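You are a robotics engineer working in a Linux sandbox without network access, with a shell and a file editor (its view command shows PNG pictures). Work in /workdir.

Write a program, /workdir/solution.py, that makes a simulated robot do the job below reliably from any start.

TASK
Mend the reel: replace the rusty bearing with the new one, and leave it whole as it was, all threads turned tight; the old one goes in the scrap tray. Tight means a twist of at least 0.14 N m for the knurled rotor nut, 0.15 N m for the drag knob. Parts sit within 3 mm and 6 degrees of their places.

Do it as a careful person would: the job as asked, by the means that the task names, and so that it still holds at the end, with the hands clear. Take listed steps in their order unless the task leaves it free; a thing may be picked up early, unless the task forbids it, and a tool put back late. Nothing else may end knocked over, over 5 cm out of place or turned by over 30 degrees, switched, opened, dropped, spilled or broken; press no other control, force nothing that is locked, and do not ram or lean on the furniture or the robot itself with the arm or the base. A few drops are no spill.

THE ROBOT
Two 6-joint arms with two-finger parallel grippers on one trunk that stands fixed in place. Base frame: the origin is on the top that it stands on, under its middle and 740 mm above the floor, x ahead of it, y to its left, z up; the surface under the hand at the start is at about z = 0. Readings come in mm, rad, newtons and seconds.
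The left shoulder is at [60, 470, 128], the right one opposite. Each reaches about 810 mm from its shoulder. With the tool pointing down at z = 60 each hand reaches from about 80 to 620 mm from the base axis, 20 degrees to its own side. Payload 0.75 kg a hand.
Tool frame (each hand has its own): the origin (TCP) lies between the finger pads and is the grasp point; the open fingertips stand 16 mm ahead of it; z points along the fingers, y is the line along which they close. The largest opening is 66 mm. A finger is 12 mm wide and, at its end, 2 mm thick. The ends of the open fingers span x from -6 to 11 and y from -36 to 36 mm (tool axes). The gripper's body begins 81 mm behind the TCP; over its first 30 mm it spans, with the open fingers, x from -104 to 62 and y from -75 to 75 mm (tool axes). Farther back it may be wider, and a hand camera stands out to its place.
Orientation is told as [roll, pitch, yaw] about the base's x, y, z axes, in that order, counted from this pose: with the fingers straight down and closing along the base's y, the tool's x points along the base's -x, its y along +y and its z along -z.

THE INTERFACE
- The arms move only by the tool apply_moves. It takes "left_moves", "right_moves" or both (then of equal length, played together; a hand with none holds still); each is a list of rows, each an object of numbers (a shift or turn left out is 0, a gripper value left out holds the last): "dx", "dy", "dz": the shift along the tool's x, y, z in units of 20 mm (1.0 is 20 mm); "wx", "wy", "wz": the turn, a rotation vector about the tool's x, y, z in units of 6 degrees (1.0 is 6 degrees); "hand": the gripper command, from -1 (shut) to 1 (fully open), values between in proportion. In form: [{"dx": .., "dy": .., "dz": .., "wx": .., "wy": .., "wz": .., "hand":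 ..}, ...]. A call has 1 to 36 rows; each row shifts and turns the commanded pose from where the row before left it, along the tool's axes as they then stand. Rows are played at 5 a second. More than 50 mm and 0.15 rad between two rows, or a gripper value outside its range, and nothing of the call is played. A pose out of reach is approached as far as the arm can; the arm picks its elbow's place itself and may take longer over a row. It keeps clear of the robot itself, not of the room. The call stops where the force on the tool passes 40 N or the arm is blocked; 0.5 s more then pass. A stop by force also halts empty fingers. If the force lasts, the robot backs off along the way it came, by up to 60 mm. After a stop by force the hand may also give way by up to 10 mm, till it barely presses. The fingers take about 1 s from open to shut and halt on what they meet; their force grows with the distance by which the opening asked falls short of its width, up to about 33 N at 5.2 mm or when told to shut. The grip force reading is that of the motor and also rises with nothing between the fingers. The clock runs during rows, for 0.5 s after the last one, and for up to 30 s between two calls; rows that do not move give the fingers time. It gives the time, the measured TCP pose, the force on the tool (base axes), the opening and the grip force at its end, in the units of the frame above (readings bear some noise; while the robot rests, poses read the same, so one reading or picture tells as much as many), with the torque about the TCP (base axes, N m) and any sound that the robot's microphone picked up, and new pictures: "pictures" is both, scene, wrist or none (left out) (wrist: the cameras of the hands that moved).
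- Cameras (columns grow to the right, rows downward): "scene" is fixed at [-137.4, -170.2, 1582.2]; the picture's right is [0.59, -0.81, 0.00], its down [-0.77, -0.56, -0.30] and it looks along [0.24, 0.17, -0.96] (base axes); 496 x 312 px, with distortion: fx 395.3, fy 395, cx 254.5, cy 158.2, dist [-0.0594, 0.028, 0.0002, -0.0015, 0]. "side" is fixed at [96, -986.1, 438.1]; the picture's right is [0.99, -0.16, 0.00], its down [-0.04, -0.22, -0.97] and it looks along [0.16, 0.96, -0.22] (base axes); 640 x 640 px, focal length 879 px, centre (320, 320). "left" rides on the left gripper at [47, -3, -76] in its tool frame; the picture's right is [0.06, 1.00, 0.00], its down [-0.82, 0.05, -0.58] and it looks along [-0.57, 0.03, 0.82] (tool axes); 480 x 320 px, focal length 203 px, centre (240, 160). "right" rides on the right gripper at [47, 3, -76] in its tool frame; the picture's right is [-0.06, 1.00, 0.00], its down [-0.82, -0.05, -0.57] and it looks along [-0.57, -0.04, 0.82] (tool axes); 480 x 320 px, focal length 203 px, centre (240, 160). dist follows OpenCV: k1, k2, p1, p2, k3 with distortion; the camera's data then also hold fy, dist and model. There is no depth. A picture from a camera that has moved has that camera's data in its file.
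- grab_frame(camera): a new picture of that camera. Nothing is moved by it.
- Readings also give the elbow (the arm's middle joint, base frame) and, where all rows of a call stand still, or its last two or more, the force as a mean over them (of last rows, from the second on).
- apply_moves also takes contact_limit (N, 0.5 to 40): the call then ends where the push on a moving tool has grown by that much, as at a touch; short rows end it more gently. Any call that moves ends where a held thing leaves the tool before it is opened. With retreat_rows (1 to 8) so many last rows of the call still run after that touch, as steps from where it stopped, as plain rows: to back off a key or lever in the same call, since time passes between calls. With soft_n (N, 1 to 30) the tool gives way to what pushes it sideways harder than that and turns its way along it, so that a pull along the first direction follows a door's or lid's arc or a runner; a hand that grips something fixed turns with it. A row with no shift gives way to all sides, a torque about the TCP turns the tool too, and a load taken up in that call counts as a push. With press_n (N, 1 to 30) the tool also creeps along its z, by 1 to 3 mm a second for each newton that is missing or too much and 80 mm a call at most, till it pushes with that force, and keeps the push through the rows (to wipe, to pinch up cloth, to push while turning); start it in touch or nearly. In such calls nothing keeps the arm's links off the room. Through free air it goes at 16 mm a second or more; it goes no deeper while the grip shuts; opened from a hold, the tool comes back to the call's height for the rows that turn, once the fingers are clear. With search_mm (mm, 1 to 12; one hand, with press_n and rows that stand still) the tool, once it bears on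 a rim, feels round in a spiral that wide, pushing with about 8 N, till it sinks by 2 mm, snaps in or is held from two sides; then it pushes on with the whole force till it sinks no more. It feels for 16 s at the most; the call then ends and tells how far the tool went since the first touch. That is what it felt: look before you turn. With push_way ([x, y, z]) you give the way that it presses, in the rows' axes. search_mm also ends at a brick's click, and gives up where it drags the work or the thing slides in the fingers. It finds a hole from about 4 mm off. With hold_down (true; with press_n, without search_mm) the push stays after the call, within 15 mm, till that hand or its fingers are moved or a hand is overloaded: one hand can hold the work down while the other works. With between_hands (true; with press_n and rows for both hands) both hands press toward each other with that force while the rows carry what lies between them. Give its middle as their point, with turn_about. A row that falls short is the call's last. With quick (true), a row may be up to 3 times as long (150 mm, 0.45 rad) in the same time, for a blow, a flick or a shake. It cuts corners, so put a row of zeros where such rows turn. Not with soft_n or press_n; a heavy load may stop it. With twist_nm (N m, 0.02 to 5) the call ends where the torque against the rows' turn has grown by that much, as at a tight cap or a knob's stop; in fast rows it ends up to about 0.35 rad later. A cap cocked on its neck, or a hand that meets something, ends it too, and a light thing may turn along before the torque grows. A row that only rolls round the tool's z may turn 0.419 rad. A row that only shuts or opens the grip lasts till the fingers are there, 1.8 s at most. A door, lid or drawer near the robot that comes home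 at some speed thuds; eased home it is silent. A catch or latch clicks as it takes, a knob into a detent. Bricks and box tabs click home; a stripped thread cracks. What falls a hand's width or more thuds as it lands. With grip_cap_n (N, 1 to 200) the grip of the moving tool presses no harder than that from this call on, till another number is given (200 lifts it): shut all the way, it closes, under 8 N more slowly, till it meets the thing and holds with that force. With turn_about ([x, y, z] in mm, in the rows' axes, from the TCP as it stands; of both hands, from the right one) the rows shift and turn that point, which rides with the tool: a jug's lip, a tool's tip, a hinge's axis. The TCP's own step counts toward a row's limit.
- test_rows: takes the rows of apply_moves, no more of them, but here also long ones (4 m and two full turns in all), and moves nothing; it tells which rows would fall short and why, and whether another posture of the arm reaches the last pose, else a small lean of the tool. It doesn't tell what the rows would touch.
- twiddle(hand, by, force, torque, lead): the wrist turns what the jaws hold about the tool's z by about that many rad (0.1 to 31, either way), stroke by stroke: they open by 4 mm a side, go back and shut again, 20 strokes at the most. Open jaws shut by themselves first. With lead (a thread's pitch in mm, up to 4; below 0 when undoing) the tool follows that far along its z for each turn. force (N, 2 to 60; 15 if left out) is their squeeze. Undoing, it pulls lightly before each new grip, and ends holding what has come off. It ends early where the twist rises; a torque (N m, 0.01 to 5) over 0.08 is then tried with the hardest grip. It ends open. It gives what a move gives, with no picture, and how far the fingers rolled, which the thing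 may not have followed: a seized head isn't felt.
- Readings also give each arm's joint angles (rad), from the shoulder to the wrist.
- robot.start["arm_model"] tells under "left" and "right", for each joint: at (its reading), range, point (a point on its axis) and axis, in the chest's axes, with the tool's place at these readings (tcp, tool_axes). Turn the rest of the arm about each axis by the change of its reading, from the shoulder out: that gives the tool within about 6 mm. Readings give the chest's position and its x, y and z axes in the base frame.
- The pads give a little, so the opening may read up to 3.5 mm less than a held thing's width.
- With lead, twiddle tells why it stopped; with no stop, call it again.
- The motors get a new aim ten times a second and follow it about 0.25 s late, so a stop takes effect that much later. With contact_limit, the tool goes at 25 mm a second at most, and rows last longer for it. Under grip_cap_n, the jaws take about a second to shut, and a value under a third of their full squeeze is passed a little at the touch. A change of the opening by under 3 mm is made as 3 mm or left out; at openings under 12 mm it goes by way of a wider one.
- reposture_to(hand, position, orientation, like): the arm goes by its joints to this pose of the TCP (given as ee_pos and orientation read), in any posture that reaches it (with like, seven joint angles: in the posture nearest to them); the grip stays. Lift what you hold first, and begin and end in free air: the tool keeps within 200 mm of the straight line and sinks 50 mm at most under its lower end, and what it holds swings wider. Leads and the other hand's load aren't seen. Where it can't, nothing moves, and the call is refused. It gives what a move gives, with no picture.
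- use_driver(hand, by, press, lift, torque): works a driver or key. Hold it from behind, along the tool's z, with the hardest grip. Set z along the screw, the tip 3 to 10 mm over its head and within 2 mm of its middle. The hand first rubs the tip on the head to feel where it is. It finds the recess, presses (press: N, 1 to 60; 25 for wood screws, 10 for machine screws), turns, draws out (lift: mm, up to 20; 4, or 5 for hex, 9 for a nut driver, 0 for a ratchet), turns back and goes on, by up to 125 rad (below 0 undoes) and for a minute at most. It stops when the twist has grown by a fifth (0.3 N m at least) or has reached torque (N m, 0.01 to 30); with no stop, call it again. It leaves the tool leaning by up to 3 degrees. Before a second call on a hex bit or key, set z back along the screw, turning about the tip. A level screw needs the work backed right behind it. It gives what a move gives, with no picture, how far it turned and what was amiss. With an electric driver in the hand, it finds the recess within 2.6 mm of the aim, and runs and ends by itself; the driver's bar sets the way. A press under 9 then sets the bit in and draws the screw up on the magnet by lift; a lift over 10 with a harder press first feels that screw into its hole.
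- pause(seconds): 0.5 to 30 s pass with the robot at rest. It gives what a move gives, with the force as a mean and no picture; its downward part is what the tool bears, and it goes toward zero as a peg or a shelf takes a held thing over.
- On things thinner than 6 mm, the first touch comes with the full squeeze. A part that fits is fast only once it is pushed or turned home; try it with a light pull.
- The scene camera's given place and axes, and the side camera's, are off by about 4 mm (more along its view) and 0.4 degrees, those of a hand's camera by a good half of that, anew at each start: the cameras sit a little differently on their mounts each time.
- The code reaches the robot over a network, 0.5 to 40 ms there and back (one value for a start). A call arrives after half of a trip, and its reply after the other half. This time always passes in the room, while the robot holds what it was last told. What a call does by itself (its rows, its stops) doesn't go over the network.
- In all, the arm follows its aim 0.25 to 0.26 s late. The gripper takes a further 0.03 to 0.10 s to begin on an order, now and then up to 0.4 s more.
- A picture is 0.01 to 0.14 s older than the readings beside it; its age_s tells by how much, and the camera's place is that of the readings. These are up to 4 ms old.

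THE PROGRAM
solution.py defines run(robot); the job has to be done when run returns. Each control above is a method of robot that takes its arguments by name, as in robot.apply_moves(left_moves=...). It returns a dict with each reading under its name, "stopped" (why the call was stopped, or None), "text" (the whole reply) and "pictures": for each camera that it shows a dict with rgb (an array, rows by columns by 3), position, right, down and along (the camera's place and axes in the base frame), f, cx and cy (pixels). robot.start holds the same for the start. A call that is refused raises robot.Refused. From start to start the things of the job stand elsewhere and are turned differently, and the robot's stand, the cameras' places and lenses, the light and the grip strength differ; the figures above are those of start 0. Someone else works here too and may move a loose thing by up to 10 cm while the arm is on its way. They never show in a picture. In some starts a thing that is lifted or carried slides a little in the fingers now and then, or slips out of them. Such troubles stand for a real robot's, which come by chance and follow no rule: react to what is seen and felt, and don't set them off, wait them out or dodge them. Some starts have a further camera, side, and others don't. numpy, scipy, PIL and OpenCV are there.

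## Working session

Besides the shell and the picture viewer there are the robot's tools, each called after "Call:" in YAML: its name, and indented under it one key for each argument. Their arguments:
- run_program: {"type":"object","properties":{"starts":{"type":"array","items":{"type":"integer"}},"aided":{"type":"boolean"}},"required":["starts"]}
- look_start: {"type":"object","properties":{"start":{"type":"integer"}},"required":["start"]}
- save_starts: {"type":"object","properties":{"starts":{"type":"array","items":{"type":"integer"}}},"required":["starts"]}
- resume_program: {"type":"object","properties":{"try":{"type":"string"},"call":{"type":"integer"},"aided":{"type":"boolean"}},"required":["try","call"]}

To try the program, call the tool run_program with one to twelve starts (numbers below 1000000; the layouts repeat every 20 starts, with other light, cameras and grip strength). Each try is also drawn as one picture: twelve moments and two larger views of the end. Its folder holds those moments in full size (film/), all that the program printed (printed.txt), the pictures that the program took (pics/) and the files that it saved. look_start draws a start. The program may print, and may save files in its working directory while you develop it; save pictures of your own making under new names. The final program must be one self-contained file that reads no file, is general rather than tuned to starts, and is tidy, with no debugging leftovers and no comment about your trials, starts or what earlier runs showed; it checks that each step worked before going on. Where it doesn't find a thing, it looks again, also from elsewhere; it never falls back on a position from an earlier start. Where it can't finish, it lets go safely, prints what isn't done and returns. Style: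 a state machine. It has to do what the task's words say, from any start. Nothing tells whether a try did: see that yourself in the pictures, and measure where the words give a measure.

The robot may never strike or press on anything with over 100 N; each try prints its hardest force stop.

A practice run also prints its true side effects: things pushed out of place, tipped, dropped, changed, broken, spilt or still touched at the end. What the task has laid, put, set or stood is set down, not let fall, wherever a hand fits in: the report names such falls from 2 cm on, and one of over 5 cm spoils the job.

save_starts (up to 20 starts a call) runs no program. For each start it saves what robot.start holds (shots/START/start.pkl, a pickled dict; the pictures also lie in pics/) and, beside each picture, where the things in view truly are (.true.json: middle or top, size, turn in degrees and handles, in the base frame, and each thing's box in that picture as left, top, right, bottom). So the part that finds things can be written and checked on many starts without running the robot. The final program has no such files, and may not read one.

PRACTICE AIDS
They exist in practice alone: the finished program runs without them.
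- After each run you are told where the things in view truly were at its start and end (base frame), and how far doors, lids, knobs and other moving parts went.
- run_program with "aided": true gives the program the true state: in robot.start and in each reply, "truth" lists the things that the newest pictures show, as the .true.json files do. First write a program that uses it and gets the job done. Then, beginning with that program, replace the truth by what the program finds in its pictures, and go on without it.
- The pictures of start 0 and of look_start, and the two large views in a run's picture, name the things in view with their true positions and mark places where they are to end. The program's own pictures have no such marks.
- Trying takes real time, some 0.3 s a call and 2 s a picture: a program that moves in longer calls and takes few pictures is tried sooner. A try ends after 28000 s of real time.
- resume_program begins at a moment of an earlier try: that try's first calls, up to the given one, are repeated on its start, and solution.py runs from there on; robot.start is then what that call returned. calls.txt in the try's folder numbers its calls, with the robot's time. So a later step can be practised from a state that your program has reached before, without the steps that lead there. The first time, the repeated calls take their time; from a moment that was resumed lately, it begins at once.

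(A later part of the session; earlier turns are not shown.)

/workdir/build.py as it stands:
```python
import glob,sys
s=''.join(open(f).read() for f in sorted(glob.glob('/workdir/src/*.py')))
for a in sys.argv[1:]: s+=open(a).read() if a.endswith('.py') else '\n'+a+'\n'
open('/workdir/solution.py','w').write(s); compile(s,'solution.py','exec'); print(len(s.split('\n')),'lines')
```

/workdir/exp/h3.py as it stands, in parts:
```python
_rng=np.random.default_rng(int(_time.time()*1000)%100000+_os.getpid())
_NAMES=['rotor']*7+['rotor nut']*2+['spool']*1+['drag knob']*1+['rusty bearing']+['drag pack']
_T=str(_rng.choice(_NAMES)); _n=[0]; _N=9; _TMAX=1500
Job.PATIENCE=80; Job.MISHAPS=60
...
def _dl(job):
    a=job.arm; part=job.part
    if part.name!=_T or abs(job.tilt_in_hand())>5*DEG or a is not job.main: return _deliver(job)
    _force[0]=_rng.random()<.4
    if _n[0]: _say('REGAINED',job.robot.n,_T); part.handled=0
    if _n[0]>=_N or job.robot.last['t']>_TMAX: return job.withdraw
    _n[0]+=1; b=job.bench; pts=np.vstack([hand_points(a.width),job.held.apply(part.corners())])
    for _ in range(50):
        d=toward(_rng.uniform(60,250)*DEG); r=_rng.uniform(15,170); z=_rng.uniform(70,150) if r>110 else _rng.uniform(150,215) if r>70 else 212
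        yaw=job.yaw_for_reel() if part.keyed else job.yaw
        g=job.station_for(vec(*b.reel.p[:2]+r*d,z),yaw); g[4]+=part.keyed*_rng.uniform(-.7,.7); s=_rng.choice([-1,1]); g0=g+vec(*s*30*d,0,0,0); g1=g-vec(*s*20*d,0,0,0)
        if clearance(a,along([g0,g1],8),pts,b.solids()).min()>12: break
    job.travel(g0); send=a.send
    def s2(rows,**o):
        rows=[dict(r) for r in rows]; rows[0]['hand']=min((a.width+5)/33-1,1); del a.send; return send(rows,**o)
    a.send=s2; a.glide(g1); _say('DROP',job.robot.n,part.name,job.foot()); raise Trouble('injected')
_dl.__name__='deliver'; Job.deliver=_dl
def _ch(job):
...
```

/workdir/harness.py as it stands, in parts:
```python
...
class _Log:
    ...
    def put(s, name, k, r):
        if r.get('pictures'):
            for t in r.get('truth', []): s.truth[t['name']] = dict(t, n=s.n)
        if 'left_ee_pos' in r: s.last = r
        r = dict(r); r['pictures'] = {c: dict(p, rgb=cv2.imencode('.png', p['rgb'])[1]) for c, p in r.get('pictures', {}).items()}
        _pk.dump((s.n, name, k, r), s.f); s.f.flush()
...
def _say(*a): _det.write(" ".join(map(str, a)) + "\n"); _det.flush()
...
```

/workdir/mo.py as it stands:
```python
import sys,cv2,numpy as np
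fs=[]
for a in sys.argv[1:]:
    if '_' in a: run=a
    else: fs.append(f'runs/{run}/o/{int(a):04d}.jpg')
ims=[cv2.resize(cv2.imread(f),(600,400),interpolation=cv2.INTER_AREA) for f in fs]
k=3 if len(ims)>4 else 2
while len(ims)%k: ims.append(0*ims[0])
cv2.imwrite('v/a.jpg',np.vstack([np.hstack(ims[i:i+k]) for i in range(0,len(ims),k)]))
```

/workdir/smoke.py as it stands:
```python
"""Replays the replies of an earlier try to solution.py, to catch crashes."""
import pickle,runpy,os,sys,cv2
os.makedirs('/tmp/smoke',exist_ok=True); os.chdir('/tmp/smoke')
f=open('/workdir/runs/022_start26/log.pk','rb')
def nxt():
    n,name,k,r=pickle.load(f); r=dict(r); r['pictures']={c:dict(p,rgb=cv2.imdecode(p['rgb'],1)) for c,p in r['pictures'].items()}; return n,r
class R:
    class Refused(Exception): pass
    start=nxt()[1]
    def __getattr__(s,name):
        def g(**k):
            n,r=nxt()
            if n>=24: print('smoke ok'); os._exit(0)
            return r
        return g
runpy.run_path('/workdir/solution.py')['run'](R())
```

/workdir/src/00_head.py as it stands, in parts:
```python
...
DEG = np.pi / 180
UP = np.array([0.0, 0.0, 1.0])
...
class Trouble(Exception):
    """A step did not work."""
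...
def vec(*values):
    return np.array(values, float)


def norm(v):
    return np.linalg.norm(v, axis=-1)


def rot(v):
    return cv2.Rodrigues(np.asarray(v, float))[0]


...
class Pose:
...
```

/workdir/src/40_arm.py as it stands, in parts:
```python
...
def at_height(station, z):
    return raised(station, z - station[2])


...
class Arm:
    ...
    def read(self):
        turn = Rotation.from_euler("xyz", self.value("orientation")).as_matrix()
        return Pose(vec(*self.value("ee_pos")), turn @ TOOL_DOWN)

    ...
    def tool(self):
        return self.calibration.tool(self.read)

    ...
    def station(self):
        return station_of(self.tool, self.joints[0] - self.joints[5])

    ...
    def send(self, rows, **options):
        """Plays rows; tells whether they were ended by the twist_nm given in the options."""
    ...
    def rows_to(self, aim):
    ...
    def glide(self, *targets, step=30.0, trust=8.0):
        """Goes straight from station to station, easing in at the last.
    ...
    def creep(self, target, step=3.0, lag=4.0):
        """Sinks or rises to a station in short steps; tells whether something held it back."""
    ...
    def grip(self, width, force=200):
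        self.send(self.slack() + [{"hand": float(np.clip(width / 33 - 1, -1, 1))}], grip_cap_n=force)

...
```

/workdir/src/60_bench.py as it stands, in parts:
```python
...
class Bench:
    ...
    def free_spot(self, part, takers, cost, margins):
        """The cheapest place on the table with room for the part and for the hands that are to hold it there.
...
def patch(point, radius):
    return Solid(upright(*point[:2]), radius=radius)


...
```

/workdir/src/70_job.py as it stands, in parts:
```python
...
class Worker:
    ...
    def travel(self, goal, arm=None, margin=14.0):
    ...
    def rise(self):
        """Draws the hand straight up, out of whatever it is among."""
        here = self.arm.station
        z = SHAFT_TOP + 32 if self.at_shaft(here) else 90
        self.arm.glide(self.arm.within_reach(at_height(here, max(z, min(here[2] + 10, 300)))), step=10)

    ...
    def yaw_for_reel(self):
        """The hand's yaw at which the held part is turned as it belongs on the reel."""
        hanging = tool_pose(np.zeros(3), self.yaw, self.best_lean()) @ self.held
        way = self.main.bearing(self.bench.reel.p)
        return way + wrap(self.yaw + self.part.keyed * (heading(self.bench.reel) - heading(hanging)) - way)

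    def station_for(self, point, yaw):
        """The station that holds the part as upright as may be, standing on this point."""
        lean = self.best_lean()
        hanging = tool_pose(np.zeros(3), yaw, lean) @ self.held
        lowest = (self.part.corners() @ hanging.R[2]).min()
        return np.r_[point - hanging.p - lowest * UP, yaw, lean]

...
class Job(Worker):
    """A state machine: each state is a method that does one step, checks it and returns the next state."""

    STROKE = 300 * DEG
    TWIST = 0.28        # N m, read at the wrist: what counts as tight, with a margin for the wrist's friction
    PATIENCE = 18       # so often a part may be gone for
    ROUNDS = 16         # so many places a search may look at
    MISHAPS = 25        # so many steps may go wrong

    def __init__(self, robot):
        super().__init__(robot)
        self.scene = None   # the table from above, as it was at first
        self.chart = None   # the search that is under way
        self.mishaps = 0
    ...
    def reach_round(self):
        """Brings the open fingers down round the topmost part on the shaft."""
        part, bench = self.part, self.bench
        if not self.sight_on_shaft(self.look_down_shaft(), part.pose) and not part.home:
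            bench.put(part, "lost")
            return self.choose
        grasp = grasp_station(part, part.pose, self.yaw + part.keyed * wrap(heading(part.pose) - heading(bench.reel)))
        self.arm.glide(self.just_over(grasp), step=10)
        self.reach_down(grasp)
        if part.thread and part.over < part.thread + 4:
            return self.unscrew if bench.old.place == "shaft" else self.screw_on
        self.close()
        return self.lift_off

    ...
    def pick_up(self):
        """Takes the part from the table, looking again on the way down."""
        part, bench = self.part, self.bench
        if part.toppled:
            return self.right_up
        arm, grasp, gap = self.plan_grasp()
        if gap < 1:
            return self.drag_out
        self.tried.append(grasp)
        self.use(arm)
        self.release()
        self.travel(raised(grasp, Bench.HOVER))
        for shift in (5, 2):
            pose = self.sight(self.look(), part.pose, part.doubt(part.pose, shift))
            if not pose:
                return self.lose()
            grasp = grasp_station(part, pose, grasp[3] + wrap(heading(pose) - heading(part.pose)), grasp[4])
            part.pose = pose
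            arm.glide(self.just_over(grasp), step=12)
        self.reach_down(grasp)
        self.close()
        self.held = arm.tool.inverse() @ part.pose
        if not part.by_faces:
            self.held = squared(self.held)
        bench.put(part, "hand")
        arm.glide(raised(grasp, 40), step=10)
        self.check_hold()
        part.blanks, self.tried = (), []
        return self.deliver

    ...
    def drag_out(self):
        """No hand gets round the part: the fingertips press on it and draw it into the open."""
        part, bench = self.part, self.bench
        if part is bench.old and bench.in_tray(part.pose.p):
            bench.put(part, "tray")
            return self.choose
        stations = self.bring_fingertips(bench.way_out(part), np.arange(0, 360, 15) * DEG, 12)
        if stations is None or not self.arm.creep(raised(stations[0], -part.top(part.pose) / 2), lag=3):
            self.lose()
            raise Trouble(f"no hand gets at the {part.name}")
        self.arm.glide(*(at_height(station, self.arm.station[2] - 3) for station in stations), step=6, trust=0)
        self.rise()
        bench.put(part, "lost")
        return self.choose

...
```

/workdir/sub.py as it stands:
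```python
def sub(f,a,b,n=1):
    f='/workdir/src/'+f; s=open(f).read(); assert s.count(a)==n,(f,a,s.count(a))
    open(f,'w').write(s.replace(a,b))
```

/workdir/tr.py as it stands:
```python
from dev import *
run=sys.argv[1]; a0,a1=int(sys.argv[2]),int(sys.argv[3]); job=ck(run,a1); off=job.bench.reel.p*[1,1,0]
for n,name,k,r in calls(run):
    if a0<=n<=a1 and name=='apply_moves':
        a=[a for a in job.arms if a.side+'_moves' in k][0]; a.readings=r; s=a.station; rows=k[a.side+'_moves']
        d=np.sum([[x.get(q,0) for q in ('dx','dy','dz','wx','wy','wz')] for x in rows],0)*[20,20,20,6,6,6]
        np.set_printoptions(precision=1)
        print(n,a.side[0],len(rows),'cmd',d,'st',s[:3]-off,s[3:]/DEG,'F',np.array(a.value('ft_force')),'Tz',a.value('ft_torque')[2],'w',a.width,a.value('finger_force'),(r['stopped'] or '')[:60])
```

```bash
cd /workdir && python - <<'E'
from sub import sub
sub('70_job.py','''            return self.drag_out
        if not self.arm.creep(stations[0], step=6, lag=5):
            self.arm.grip(0, 3)
            self.arm.glide(*stations[1:], step=5, trust=0)
            self.arm.grip(26 * by_bail)
        self.rise()
        self.bench.put(part, "lost")
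        return self.choose
''','''            return self.drag_out
        self.bench.put(part, "lost")
        if not self.arm.creep(stations[0], step=6, lag=5):
            self.arm.grip(0, self.PINCH)
            self.arm.glide(*stations[1:], step=5, trust=0)
            self.arm.grip(26 * by_bail)
        self.rise()
        return self.choose
''')
sub('70_job.py','''        self.arm.glide(*(at_height(station, self.arm.station[2] - 3) for station in stations), step=6, trust=0)
        self.rise()
        bench.put(part, "lost")
''','''        bench.put(part, "lost")
        self.arm.glide(*(at_height(station, self.arm.station[2] - 3) for station in stations), step=6, trust=0)
        self.rise()
''')
sub('70_job.py','''    PATIENCE = 18 ''','''    PINCH = 5           # the bail can swing in so light a grip
    PATIENCE = 18 ''')
s=open('exp/h3.py').read()
a=s.index("    for _ in range(50):"); b=s.index("_dl.__name__")
s=s[:a]+'''    Job.PINCH=float(_rng.choice([4,6,10])); ang=_rng.choice([80,95,95,-65])*DEG
    b.shunned=[patch(vec(0,0,0),200),patch(vec(60,470,0),200)]
    spot=b.free_spot(part,lambda s:[(a,0,[job.yaw_for_reel()])],lambda s:norm(s-[300,330,0]),(70,50,40,30,22,14)); b.shunned=[]
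    job.travel(job.station_for(spot.p+UP*70,job.yaw_for_reel()))
    ax=(a.tool@job.held).R[:,0]; aim=a.aim; a.send(a.rows_to(Pose(aim.p,rot(-ax*ang)@aim.R))); a.send(a.rows_to(Pose(aim.p-UP*25,a.aim.R))); a.send([{'hand':1.},{'dz':0.},{'dz':0.}])
    _say('DROP',job.robot.n,part.name,vec(0,0,Job.PINCH),ang/DEG); a.send(a.rows_to(Pose(aim.p+UP*90-a.aim.R[:,2]*50,a.aim.R))+a.rows_to(Pose(aim.p+UP*90,aim.R))); raise Trouble('injected')
'''+s[b:]
s=s.replace("_T=str(_rng.choice(_NAMES))","_T='rotor'").replace("_rng.random()<.4","_rng.random()<.15").replace("_TMAX=1500","_TMAX=1400")
open('exp/h5.py','w').write(s)
E
python build.py harness.py exp/h5.py && python -u smoke.py
```

```text
2227 lines
smoke ok
```

Call:
run_program:
  starts: [40,45,48,53]
  aided: true

```text
start 40: the program ran to its end; ended at 778 s after 373 calls; force stops 0; side effects: none; picture: runs/030_start40/film.png
truly, at the start (base frame, mm): new bearing middle [173.0, -117.0, 8.0], turned -44.0 degrees; reel rotor middle [300.0, 84.0, 120.0], turned -90.0 degrees; loaded spool middle [300.0, 100.0, 149.0], turned -90.0 degrees; drag pack middle [300.0, 100.0, 178.0], turned -90.0 degrees; drag knob middle [300.0, 100.0, 198.0], turned -90.0 degrees; scrap tray inside top [369.0, -74.0, 4.0], turned 19.0 degrees; leaflet middle [543.0, 396.0, 133.0], turned -79.0 degrees
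truly, at the end (base frame, mm): new bearing middle [173.0, -117.0, 8.0], turned -44.0 degrees; reel rotor middle [218.0, 335.0, 36.0], turned 7.0 degrees; loaded spool middle [385.0, 228.0, 23.0], turned -89.0 degrees; drag pack middle [178.0, 101.0, 6.0], turned 135.0 degrees; knurled rotor nut middle [179.0, 164.0, 18.0], turned 59.0 degrees; drag knob middle [306.0, 212.0, 14.0], turned 92.0 degrees; rusty bearing middle [300.0, 100.0, 103.0], turned -90.0 degrees; scrap tray inside top [369.0, -74.0, 4.0], turned 19.0 degrees; leaflet middle [543.0, 396.0, 133.0], turned -79.0 degrees
Not done: the rusty bearing is not in the tray; the new bearing is not
calls 373 t 778.3

start 45: the program ran to its end; ended at 915 s after 412 calls; force stops 0; side effects: none; picture: runs/030_start45/film.png
truly, at the start (base frame, mm): new bearing middle [123.0, -35.0, 8.0], turned 79.0 degrees; reel rotor middle [250.0, 84.0, 120.0], turned -90.0 degrees; loaded spool middle [250.0, 100.0, 149.0], turned -90.0 degrees; drag pack middle [250.0, 100.0, 178.0], turned -90.0 degrees; drag knob middle [250.0, 100.0, 198.0], turned -90.0 degrees; scrap tray inside top [293.0, -237.0, 4.0], turned 4.0 degrees; scrap tray middle [293.0, -237.0, 15.0], turned 4.0 degrees; leaflet middle [415.0, 388.0, 133.0], turned -111.0 degrees
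truly, at the end (base frame, mm): new bearing middle [123.0, -35.0, 8.0], turned 79.0 degrees; reel rotor middle [244.0, 800.0, 29.0], turned 98.0 degrees; loaded spool middle [130.0, 209.0, 23.0], turned -90.0 degrees; drag pack middle [210.0, 242.0, 6.0], turned -60.0 degrees; knurled rotor nut middle [84.0, 146.0, 18.0], turned 56.0 degrees; drag knob middle [132.0, 114.0, 14.0], turned -90.0 degrees; rusty bearing middle [250.0, 100.0, 103.0], turned -90.0 degrees; scrap tray inside top [293.0, -237.0, 4.0], turned 4.0 degrees; leaflet middle [425.0, 386.0, 133.0], turned -112.0 degrees; scrap tray middle [293.0, -237.0, 15.0], turned 4.0 degrees
Not done: the rusty bearing is not in the tray; the new bearing is not
calls 412 t 915.0

start 48: the program ran to its end; ended at 1003 s after 502 calls; force stops 0; side effects: none; picture: runs/030_start48/film.png
truly, at the start (base frame, mm): new bearing middle [168.0, -3.0, 8.0], turned 152.0 degrees; reel rotor middle [300.0, 84.0, 120.0], turned -90.0 degrees; loaded spool middle [300.0, 100.0, 149.0], turned -90.0 degrees; drag pack middle [300.0, 100.0, 178.0], turned -90.0 degrees; drag knob middle [300.0, 100.0, 198.0], turned -90.0 degrees; scrap tray inside top [206.0, -155.0, 4.0], turned -63.0 degrees; leaflet middle [544.0, 457.0, 133.0], turned -98.0 degrees
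truly, at the end (base frame, mm): new bearing middle [168.0, -3.0, 8.0], turned 152.0 degrees; reel rotor middle [388.0, 296.0, 36.0], turned 133.0 degrees; loaded spool middle [394.0, 196.0, 23.0], turned -107.0 degrees; drag pack middle [183.0, 121.0, 6.0], turned 120.0 degrees; knurled rotor nut middle [245.0, 233.0, 18.0], turned 88.0 degrees; drag knob middle [309.0, 218.0, 14.0], turned 91.0 degrees; rusty bearing middle [300.0, 100.0, 103.0], turned -90.0 degrees; scrap tray inside top [206.0, -155.0, 4.0], turned -63.0 degrees; leaflet middle [550.0, 457.0, 133.0], turned -97.0 degrees
Not done: the rusty bearing is not in the tray; the new bearing is not
calls 502 t 1002.7

start 53: the program ran to its end; ended at 726 s after 538 calls; force stops 0; side effects: none; picture: runs/030_start53/film.png
truly, at the start (base frame, mm): new bearing middle [290.0, -113.0, 8.0], turned -60.0 degrees; reel rotor middle [300.0, 34.0, 120.0], turned -90.0 degrees; loaded spool middle [300.0, 50.0, 149.0], turned -90.0 degrees; drag pack middle [300.0, 50.0, 178.0], turned -90.0 degrees; drag knob middle [300.0, 50.0, 198.0], turned -90.0 degrees; scrap tray inside top [160.0, -13.0, 4.0], turned 48.0 degrees; leaflet middle [523.0, 418.0, 133.0], turned -102.0 degrees
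truly, at the end (base frame, mm): new bearing middle [290.0, -113.0, 8.0], turned -60.0 degrees; reel rotor middle [382.0, 483.0, 30.0], turned 151.0 degrees; loaded spool middle [161.0, 129.0, 23.0], turned -90.0 degrees; drag pack middle [272.0, 176.0, 6.0], turned -44.0 degrees; knurled rotor nut middle [320.0, 208.0, 18.0], turned 45.0 degrees; drag knob middle [351.0, 161.0, 14.0], turned 141.0 degrees; rusty bearing middle [300.0, 50.0, 103.0], turned -90.0 degrees; scrap tray inside top [160.0, -13.0, 4.0], turned 48.0 degrees; leaflet middle [524.0, 418.0, 133.0], turned -102.0 degrees
Not done: the rusty bearing is not in the tray; the new bearing is not
calls 538 t 725.6
```

```bash
cd /workdir && python sl.py 030
```

```text
== 030_start40 rotor 
  #274 z4:msi <[380 407 24] 117 true [385 419 36] 26 118 n 282>PNmsi <[299 378 21] 117 true [304 389 36] 10 118 n 299>PNmsssi <[219 353 21] 121 true [223 366 36] 23 118 n 319>PNmssi <[159 325 21] 115 true [163 334 36] 7 118 n 336>PNGmsi <[184 321 22] 118 true [189 332 36] 3 118 n 352>PNGmsi <[214 324 24] 116 true [218 335 36] 7 118 n 370> <at last [218 335 36] 7 118 n 370>
== 030_start45 rotor 
  #279 z4: !#282 the left arm was short of its aim !!!DP OK
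  #345 z6:msss {[[175, 220], 0.46,[112, 142], 0.33,[350, 120], 0.24,[390, 122], 0.22,[}ssisssssssssssss <at last [244 800 29] 98 129 n 409>
== 030_start48 rotor 
  #279 z4: !#282 the left arm was short of its aim !!!DP OK
  #372 z4:msi <[363 341 21 ] 117 true [360 346 36] 136 118 n 380>PNmsi <[364 343 21] 118 true [360 346 36] 136 118 n 396>PNmsisi <[362 339 19 ] 121 true [360 346 36] 136 118 n 418>PNmssi <[364 342 21] 118 true [360 346 36] 136 118 n 437>PN !#446 the left arm was stopped in row 26 (left hand): the held thing left the toolmsissi <[367 317 21] 117 true [365 323 36] 119 118 n 464>PN !#472 the left arm was stopped in row 27 (left hand): the held thing left the toolmssi <[384 296 23] 116 true [381 301 36] 120 118 n 481>PN !#490 the left arm was stopped in row 24 (left hand): the held thing left the toolmsi <[392 291 20] 118 true [388 296 36] 133 118 n 499> <at last [388 296 36] 133 118 n 499>
== 030_start53 rotor 
  #271 z10: !#274 the left arm was short of its aim !!!D !#294 the left arm has no clear way DP OK
  #357 z6:DPGmsi <[184 272 30] 0 true [180 262 30] -90 0 n 398>P OK
  #417 z10:D!D!D!DDDDDDDDDDDDDDD <at last [178 261 71] -90 0 n 413>D
```

```bash
cd /workdir && python tr.py 030_start40 286 293 | cut -c1-150;python tr.py 030_start48 386 391 | cut -c1-150; python tr.py 030_start48 442 447 | cut -c1-150; grep -n "TROUBLE" runs/030_start53/detail.txt | cut -c1-200 | sed -n '5,12p'; python mo.py 030_start40 282 $(ls runs/030_start40/o | sed 's/.jpg//' | awk '$1+0>283 && $1+0<300' | head -2) 030_start48 380 396 437
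```

```text
286 l 1 cmd [-0.2 -0.1  5.1  0.  -0.   0. ] st [119.4 336.3  82.2] [-79.    0.1] F [1.4 0.6 2. ] Tz 0.02 w 27.6 0.0 
287 l 1 cmd [-0.2 -0.1  5.2  0.  -0.   0. ] st [119.1 336.6  77.3] [-78.9   0.1] F [ 1.2 -0.5  2.4] Tz 0.04 w 27.6 0.0 
288 l 1 cmd [-1.7 -0.5  5.1 -0.  -0.   0.3] st [118.8 336.4  71.8] [-78.9   0. ] F [0.4 0.8 2.5] Tz 0.01 w 27.6 0.0 
289 l 2 cmd [ 0.8  2.4 -8.1 -1.1 -0.2 -0.4] st [119.1 336.4  70.5] [-78.9   0. ] F [0.9 0.3 0. ] Tz -0.01 w 4.0 4.8 
290 l 31 cmd [-25.  -96.8 -11.5  -0.7  -0.4  -0. ] st [ 30.9 291.8  79.9] [-78.6  -0.2] F [ 4.2 -1.2  0.4] Tz 0.04 w 3.8 4.9 
291 l 2 cmd [-1.2  2.2  1.2  0.2  0.4 -0.3] st [ 30.9 291.6  79.9] [-78.7  -0.3] F [-0.1  0.  -1.1] Tz 0.02 w 25.8 0.1 
292 l 1 cmd [ -0.5   2.2 -16.2  -0.4  -0.4   0. ] st [ 30.4 291.2  89.4] [-78.9  -0.4] F [-1.   0.  -3.8] Tz 0.04 w 25.8 0.1 
293 l 1 cmd [0. 0. 0. 0. 0. 0.] st [ 30.9 291.1  90.2] [-78.8  -0.4] F [-0.5 -0.7 -3.1] Tz 0.01 w 25.8 0.0 
386 l 1 cmd [ 0.  0.  0.  0. -0.  0.] st [ 45.5 282.4  96.7] [45.9  1.8] F [-0.5  0.   0.1] Tz -0.01 w 27.0 0.0 
387 l 1 cmd [ 0. -0.  0.  0. -0.  0.] st [ 45.5 282.4  96.6] [45.9  1.8] F [0.2 0.6 1.6] Tz 0.0 w 27.0 0.0 
388 l 1 cmd [ 1.5  2.7 -1.2 -0.6  0.3  0. ] st [ 43.9 283.   95.8] [45.4  1.6] F [ 1.4 -0.2 -0.2] Tz -0.02 w 27.0 0.0 
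389 l 1 cmd [ -3.1  -5.2 -27.9   2.   -3.1   1.9] st [ 45.9 283.9 114.7] [44.1  3.6] F [ 0.6 -0.6 -2.6] Tz 0.01 w 27.0 0.0 
390 l 1 cmd [0. 0. 0. 0. 0. 0.] st [ 46.2 283.4 115.9] [43.8  3.7] F [ 0.6  0.3 -1.8] Tz -0.01 w 27.0 0.1 
391 l 2 cmd [-1.4 -0.2 -4.4  0.1 -1.5 -0.1] st [ 48.4 284.3 121.8] [43.7  5.2] F [ 1.7  0.4 -0.1] Tz 0.0 w 66.0 0.0 
442 l 1 cmd [-1.2  1.   5.1 -0.  -0.  -0.3] st [ 29.2 267.1  77.3] [30.2  0.2] F [ 0.3 -0.7  2.3] Tz 0.01 w 27.0 0.0 
443 l 1 cmd [-0.1  0.2  5.1  0.   0.  -0.1] st [ 28.7 267.3  72.1] [30.5 -0.1] F [1.2 0.2 1.9] Tz -0.03 w 27.0 0.1 
444 l 1 cmd [ 0.8 -0.6  5.1  0.  -0.1  0.5] st [ 28.9 266.9  67.3] [30.4  0.3] F [0.6 0.6 1.2] Tz 0.04 w 27.0 0.0 
445 l 2 cmd [-2.4 -1.  -5.7  0.5 -0.9 -0.2] st [ 28.8 267.3  67.2] [30.4  0.3] F [ 0.7 -0.6  0.2] Tz -0.02 w 3.2 31.9 
446 l 31 cmd [-27.6 -99.5  -8.4   0.2   0.5   0.1] st [ 92.2 205.2  89.5] [30.1  0.4] F [0.2 0.1 2.1] Tz -0.02 w 0.0 30.6 stopped in row 26 (left hand
447 l 2 cmd [1.4 0.4 0.3 0.5 0.7 0.6] st [ 91.4 204.8  88.6] [29.6 -0.5] F [ 2.3 -0.9  0.7] Tz 0.02 w 66.0 0.0 
112:  #282 TROUBLE the left arm was short of its aim | st [ 61.4 570.4 126.3] [-120.4  118.9] F [ 1.8  1.9 -4. ] Tz -0.01 w 55.1 30.8
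115:  #284 TROUBLE the left arm was short of its aim | st [ 63.  568.6 131.8] [-108.6  107.1] F [ 1.6  2.7 -2.9] Tz -0.02 w 55.1 30.4
118:  #286 TROUBLE the left arm was short of its aim | st [ 64.7 566.7 136.6] [-102.8  101.1] F [ 1.1  1.2 -2.7] Tz -0.05 w 55.1 30.1
121:  #288 TROUBLE the left arm was short of its aim | st [ 67.7 564.7 143.2] [-96.6  94.7] F [ 1.8  2.7 -2.8] Tz -0.01 w 55.1 30.3
124:  #290 TROUBLE the left arm was short of its aim | st [ 68.8 561.7 149. ] [-94.1  91.7] F [ 1.   2.5 -1.5] Tz -0.04 w 55.1 29.6
127:  #292 TROUBLE the left arm was short of its aim | st [ 70.6 557.4 164.3] [-92.7  89. ] F [ 2.4  4.3 -3.8] Tz -0.03 w 55.1 29.8
131:  #294 TROUBLE the left arm has no clear way | st [ 71.  552.8 190.2] [-92.8  86.3] F [ 3.1  2.9 -2.6] Tz -0.03 w 55.1 30.2
134:  #296 TROUBLE the left arm was short of its aim | st [ 70.9 547.5 205.8] [-93.3  84.3] F [ 0.5 -0.2 -3.5] Tz -0.05 w 55.1 29.9
```

View /workdir/v/a.jpg

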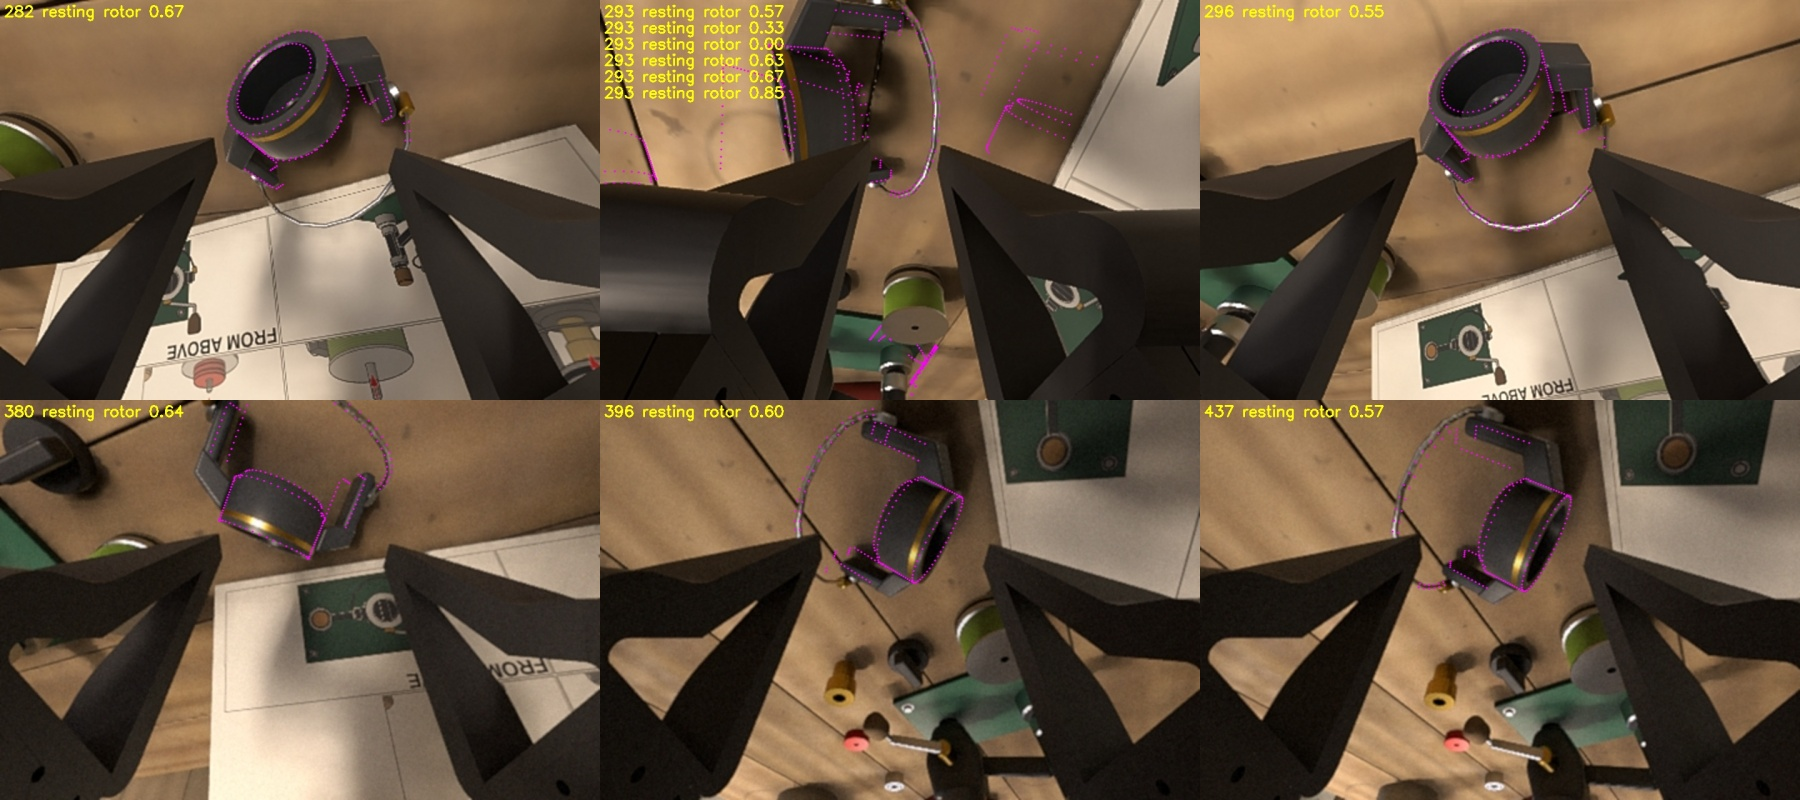

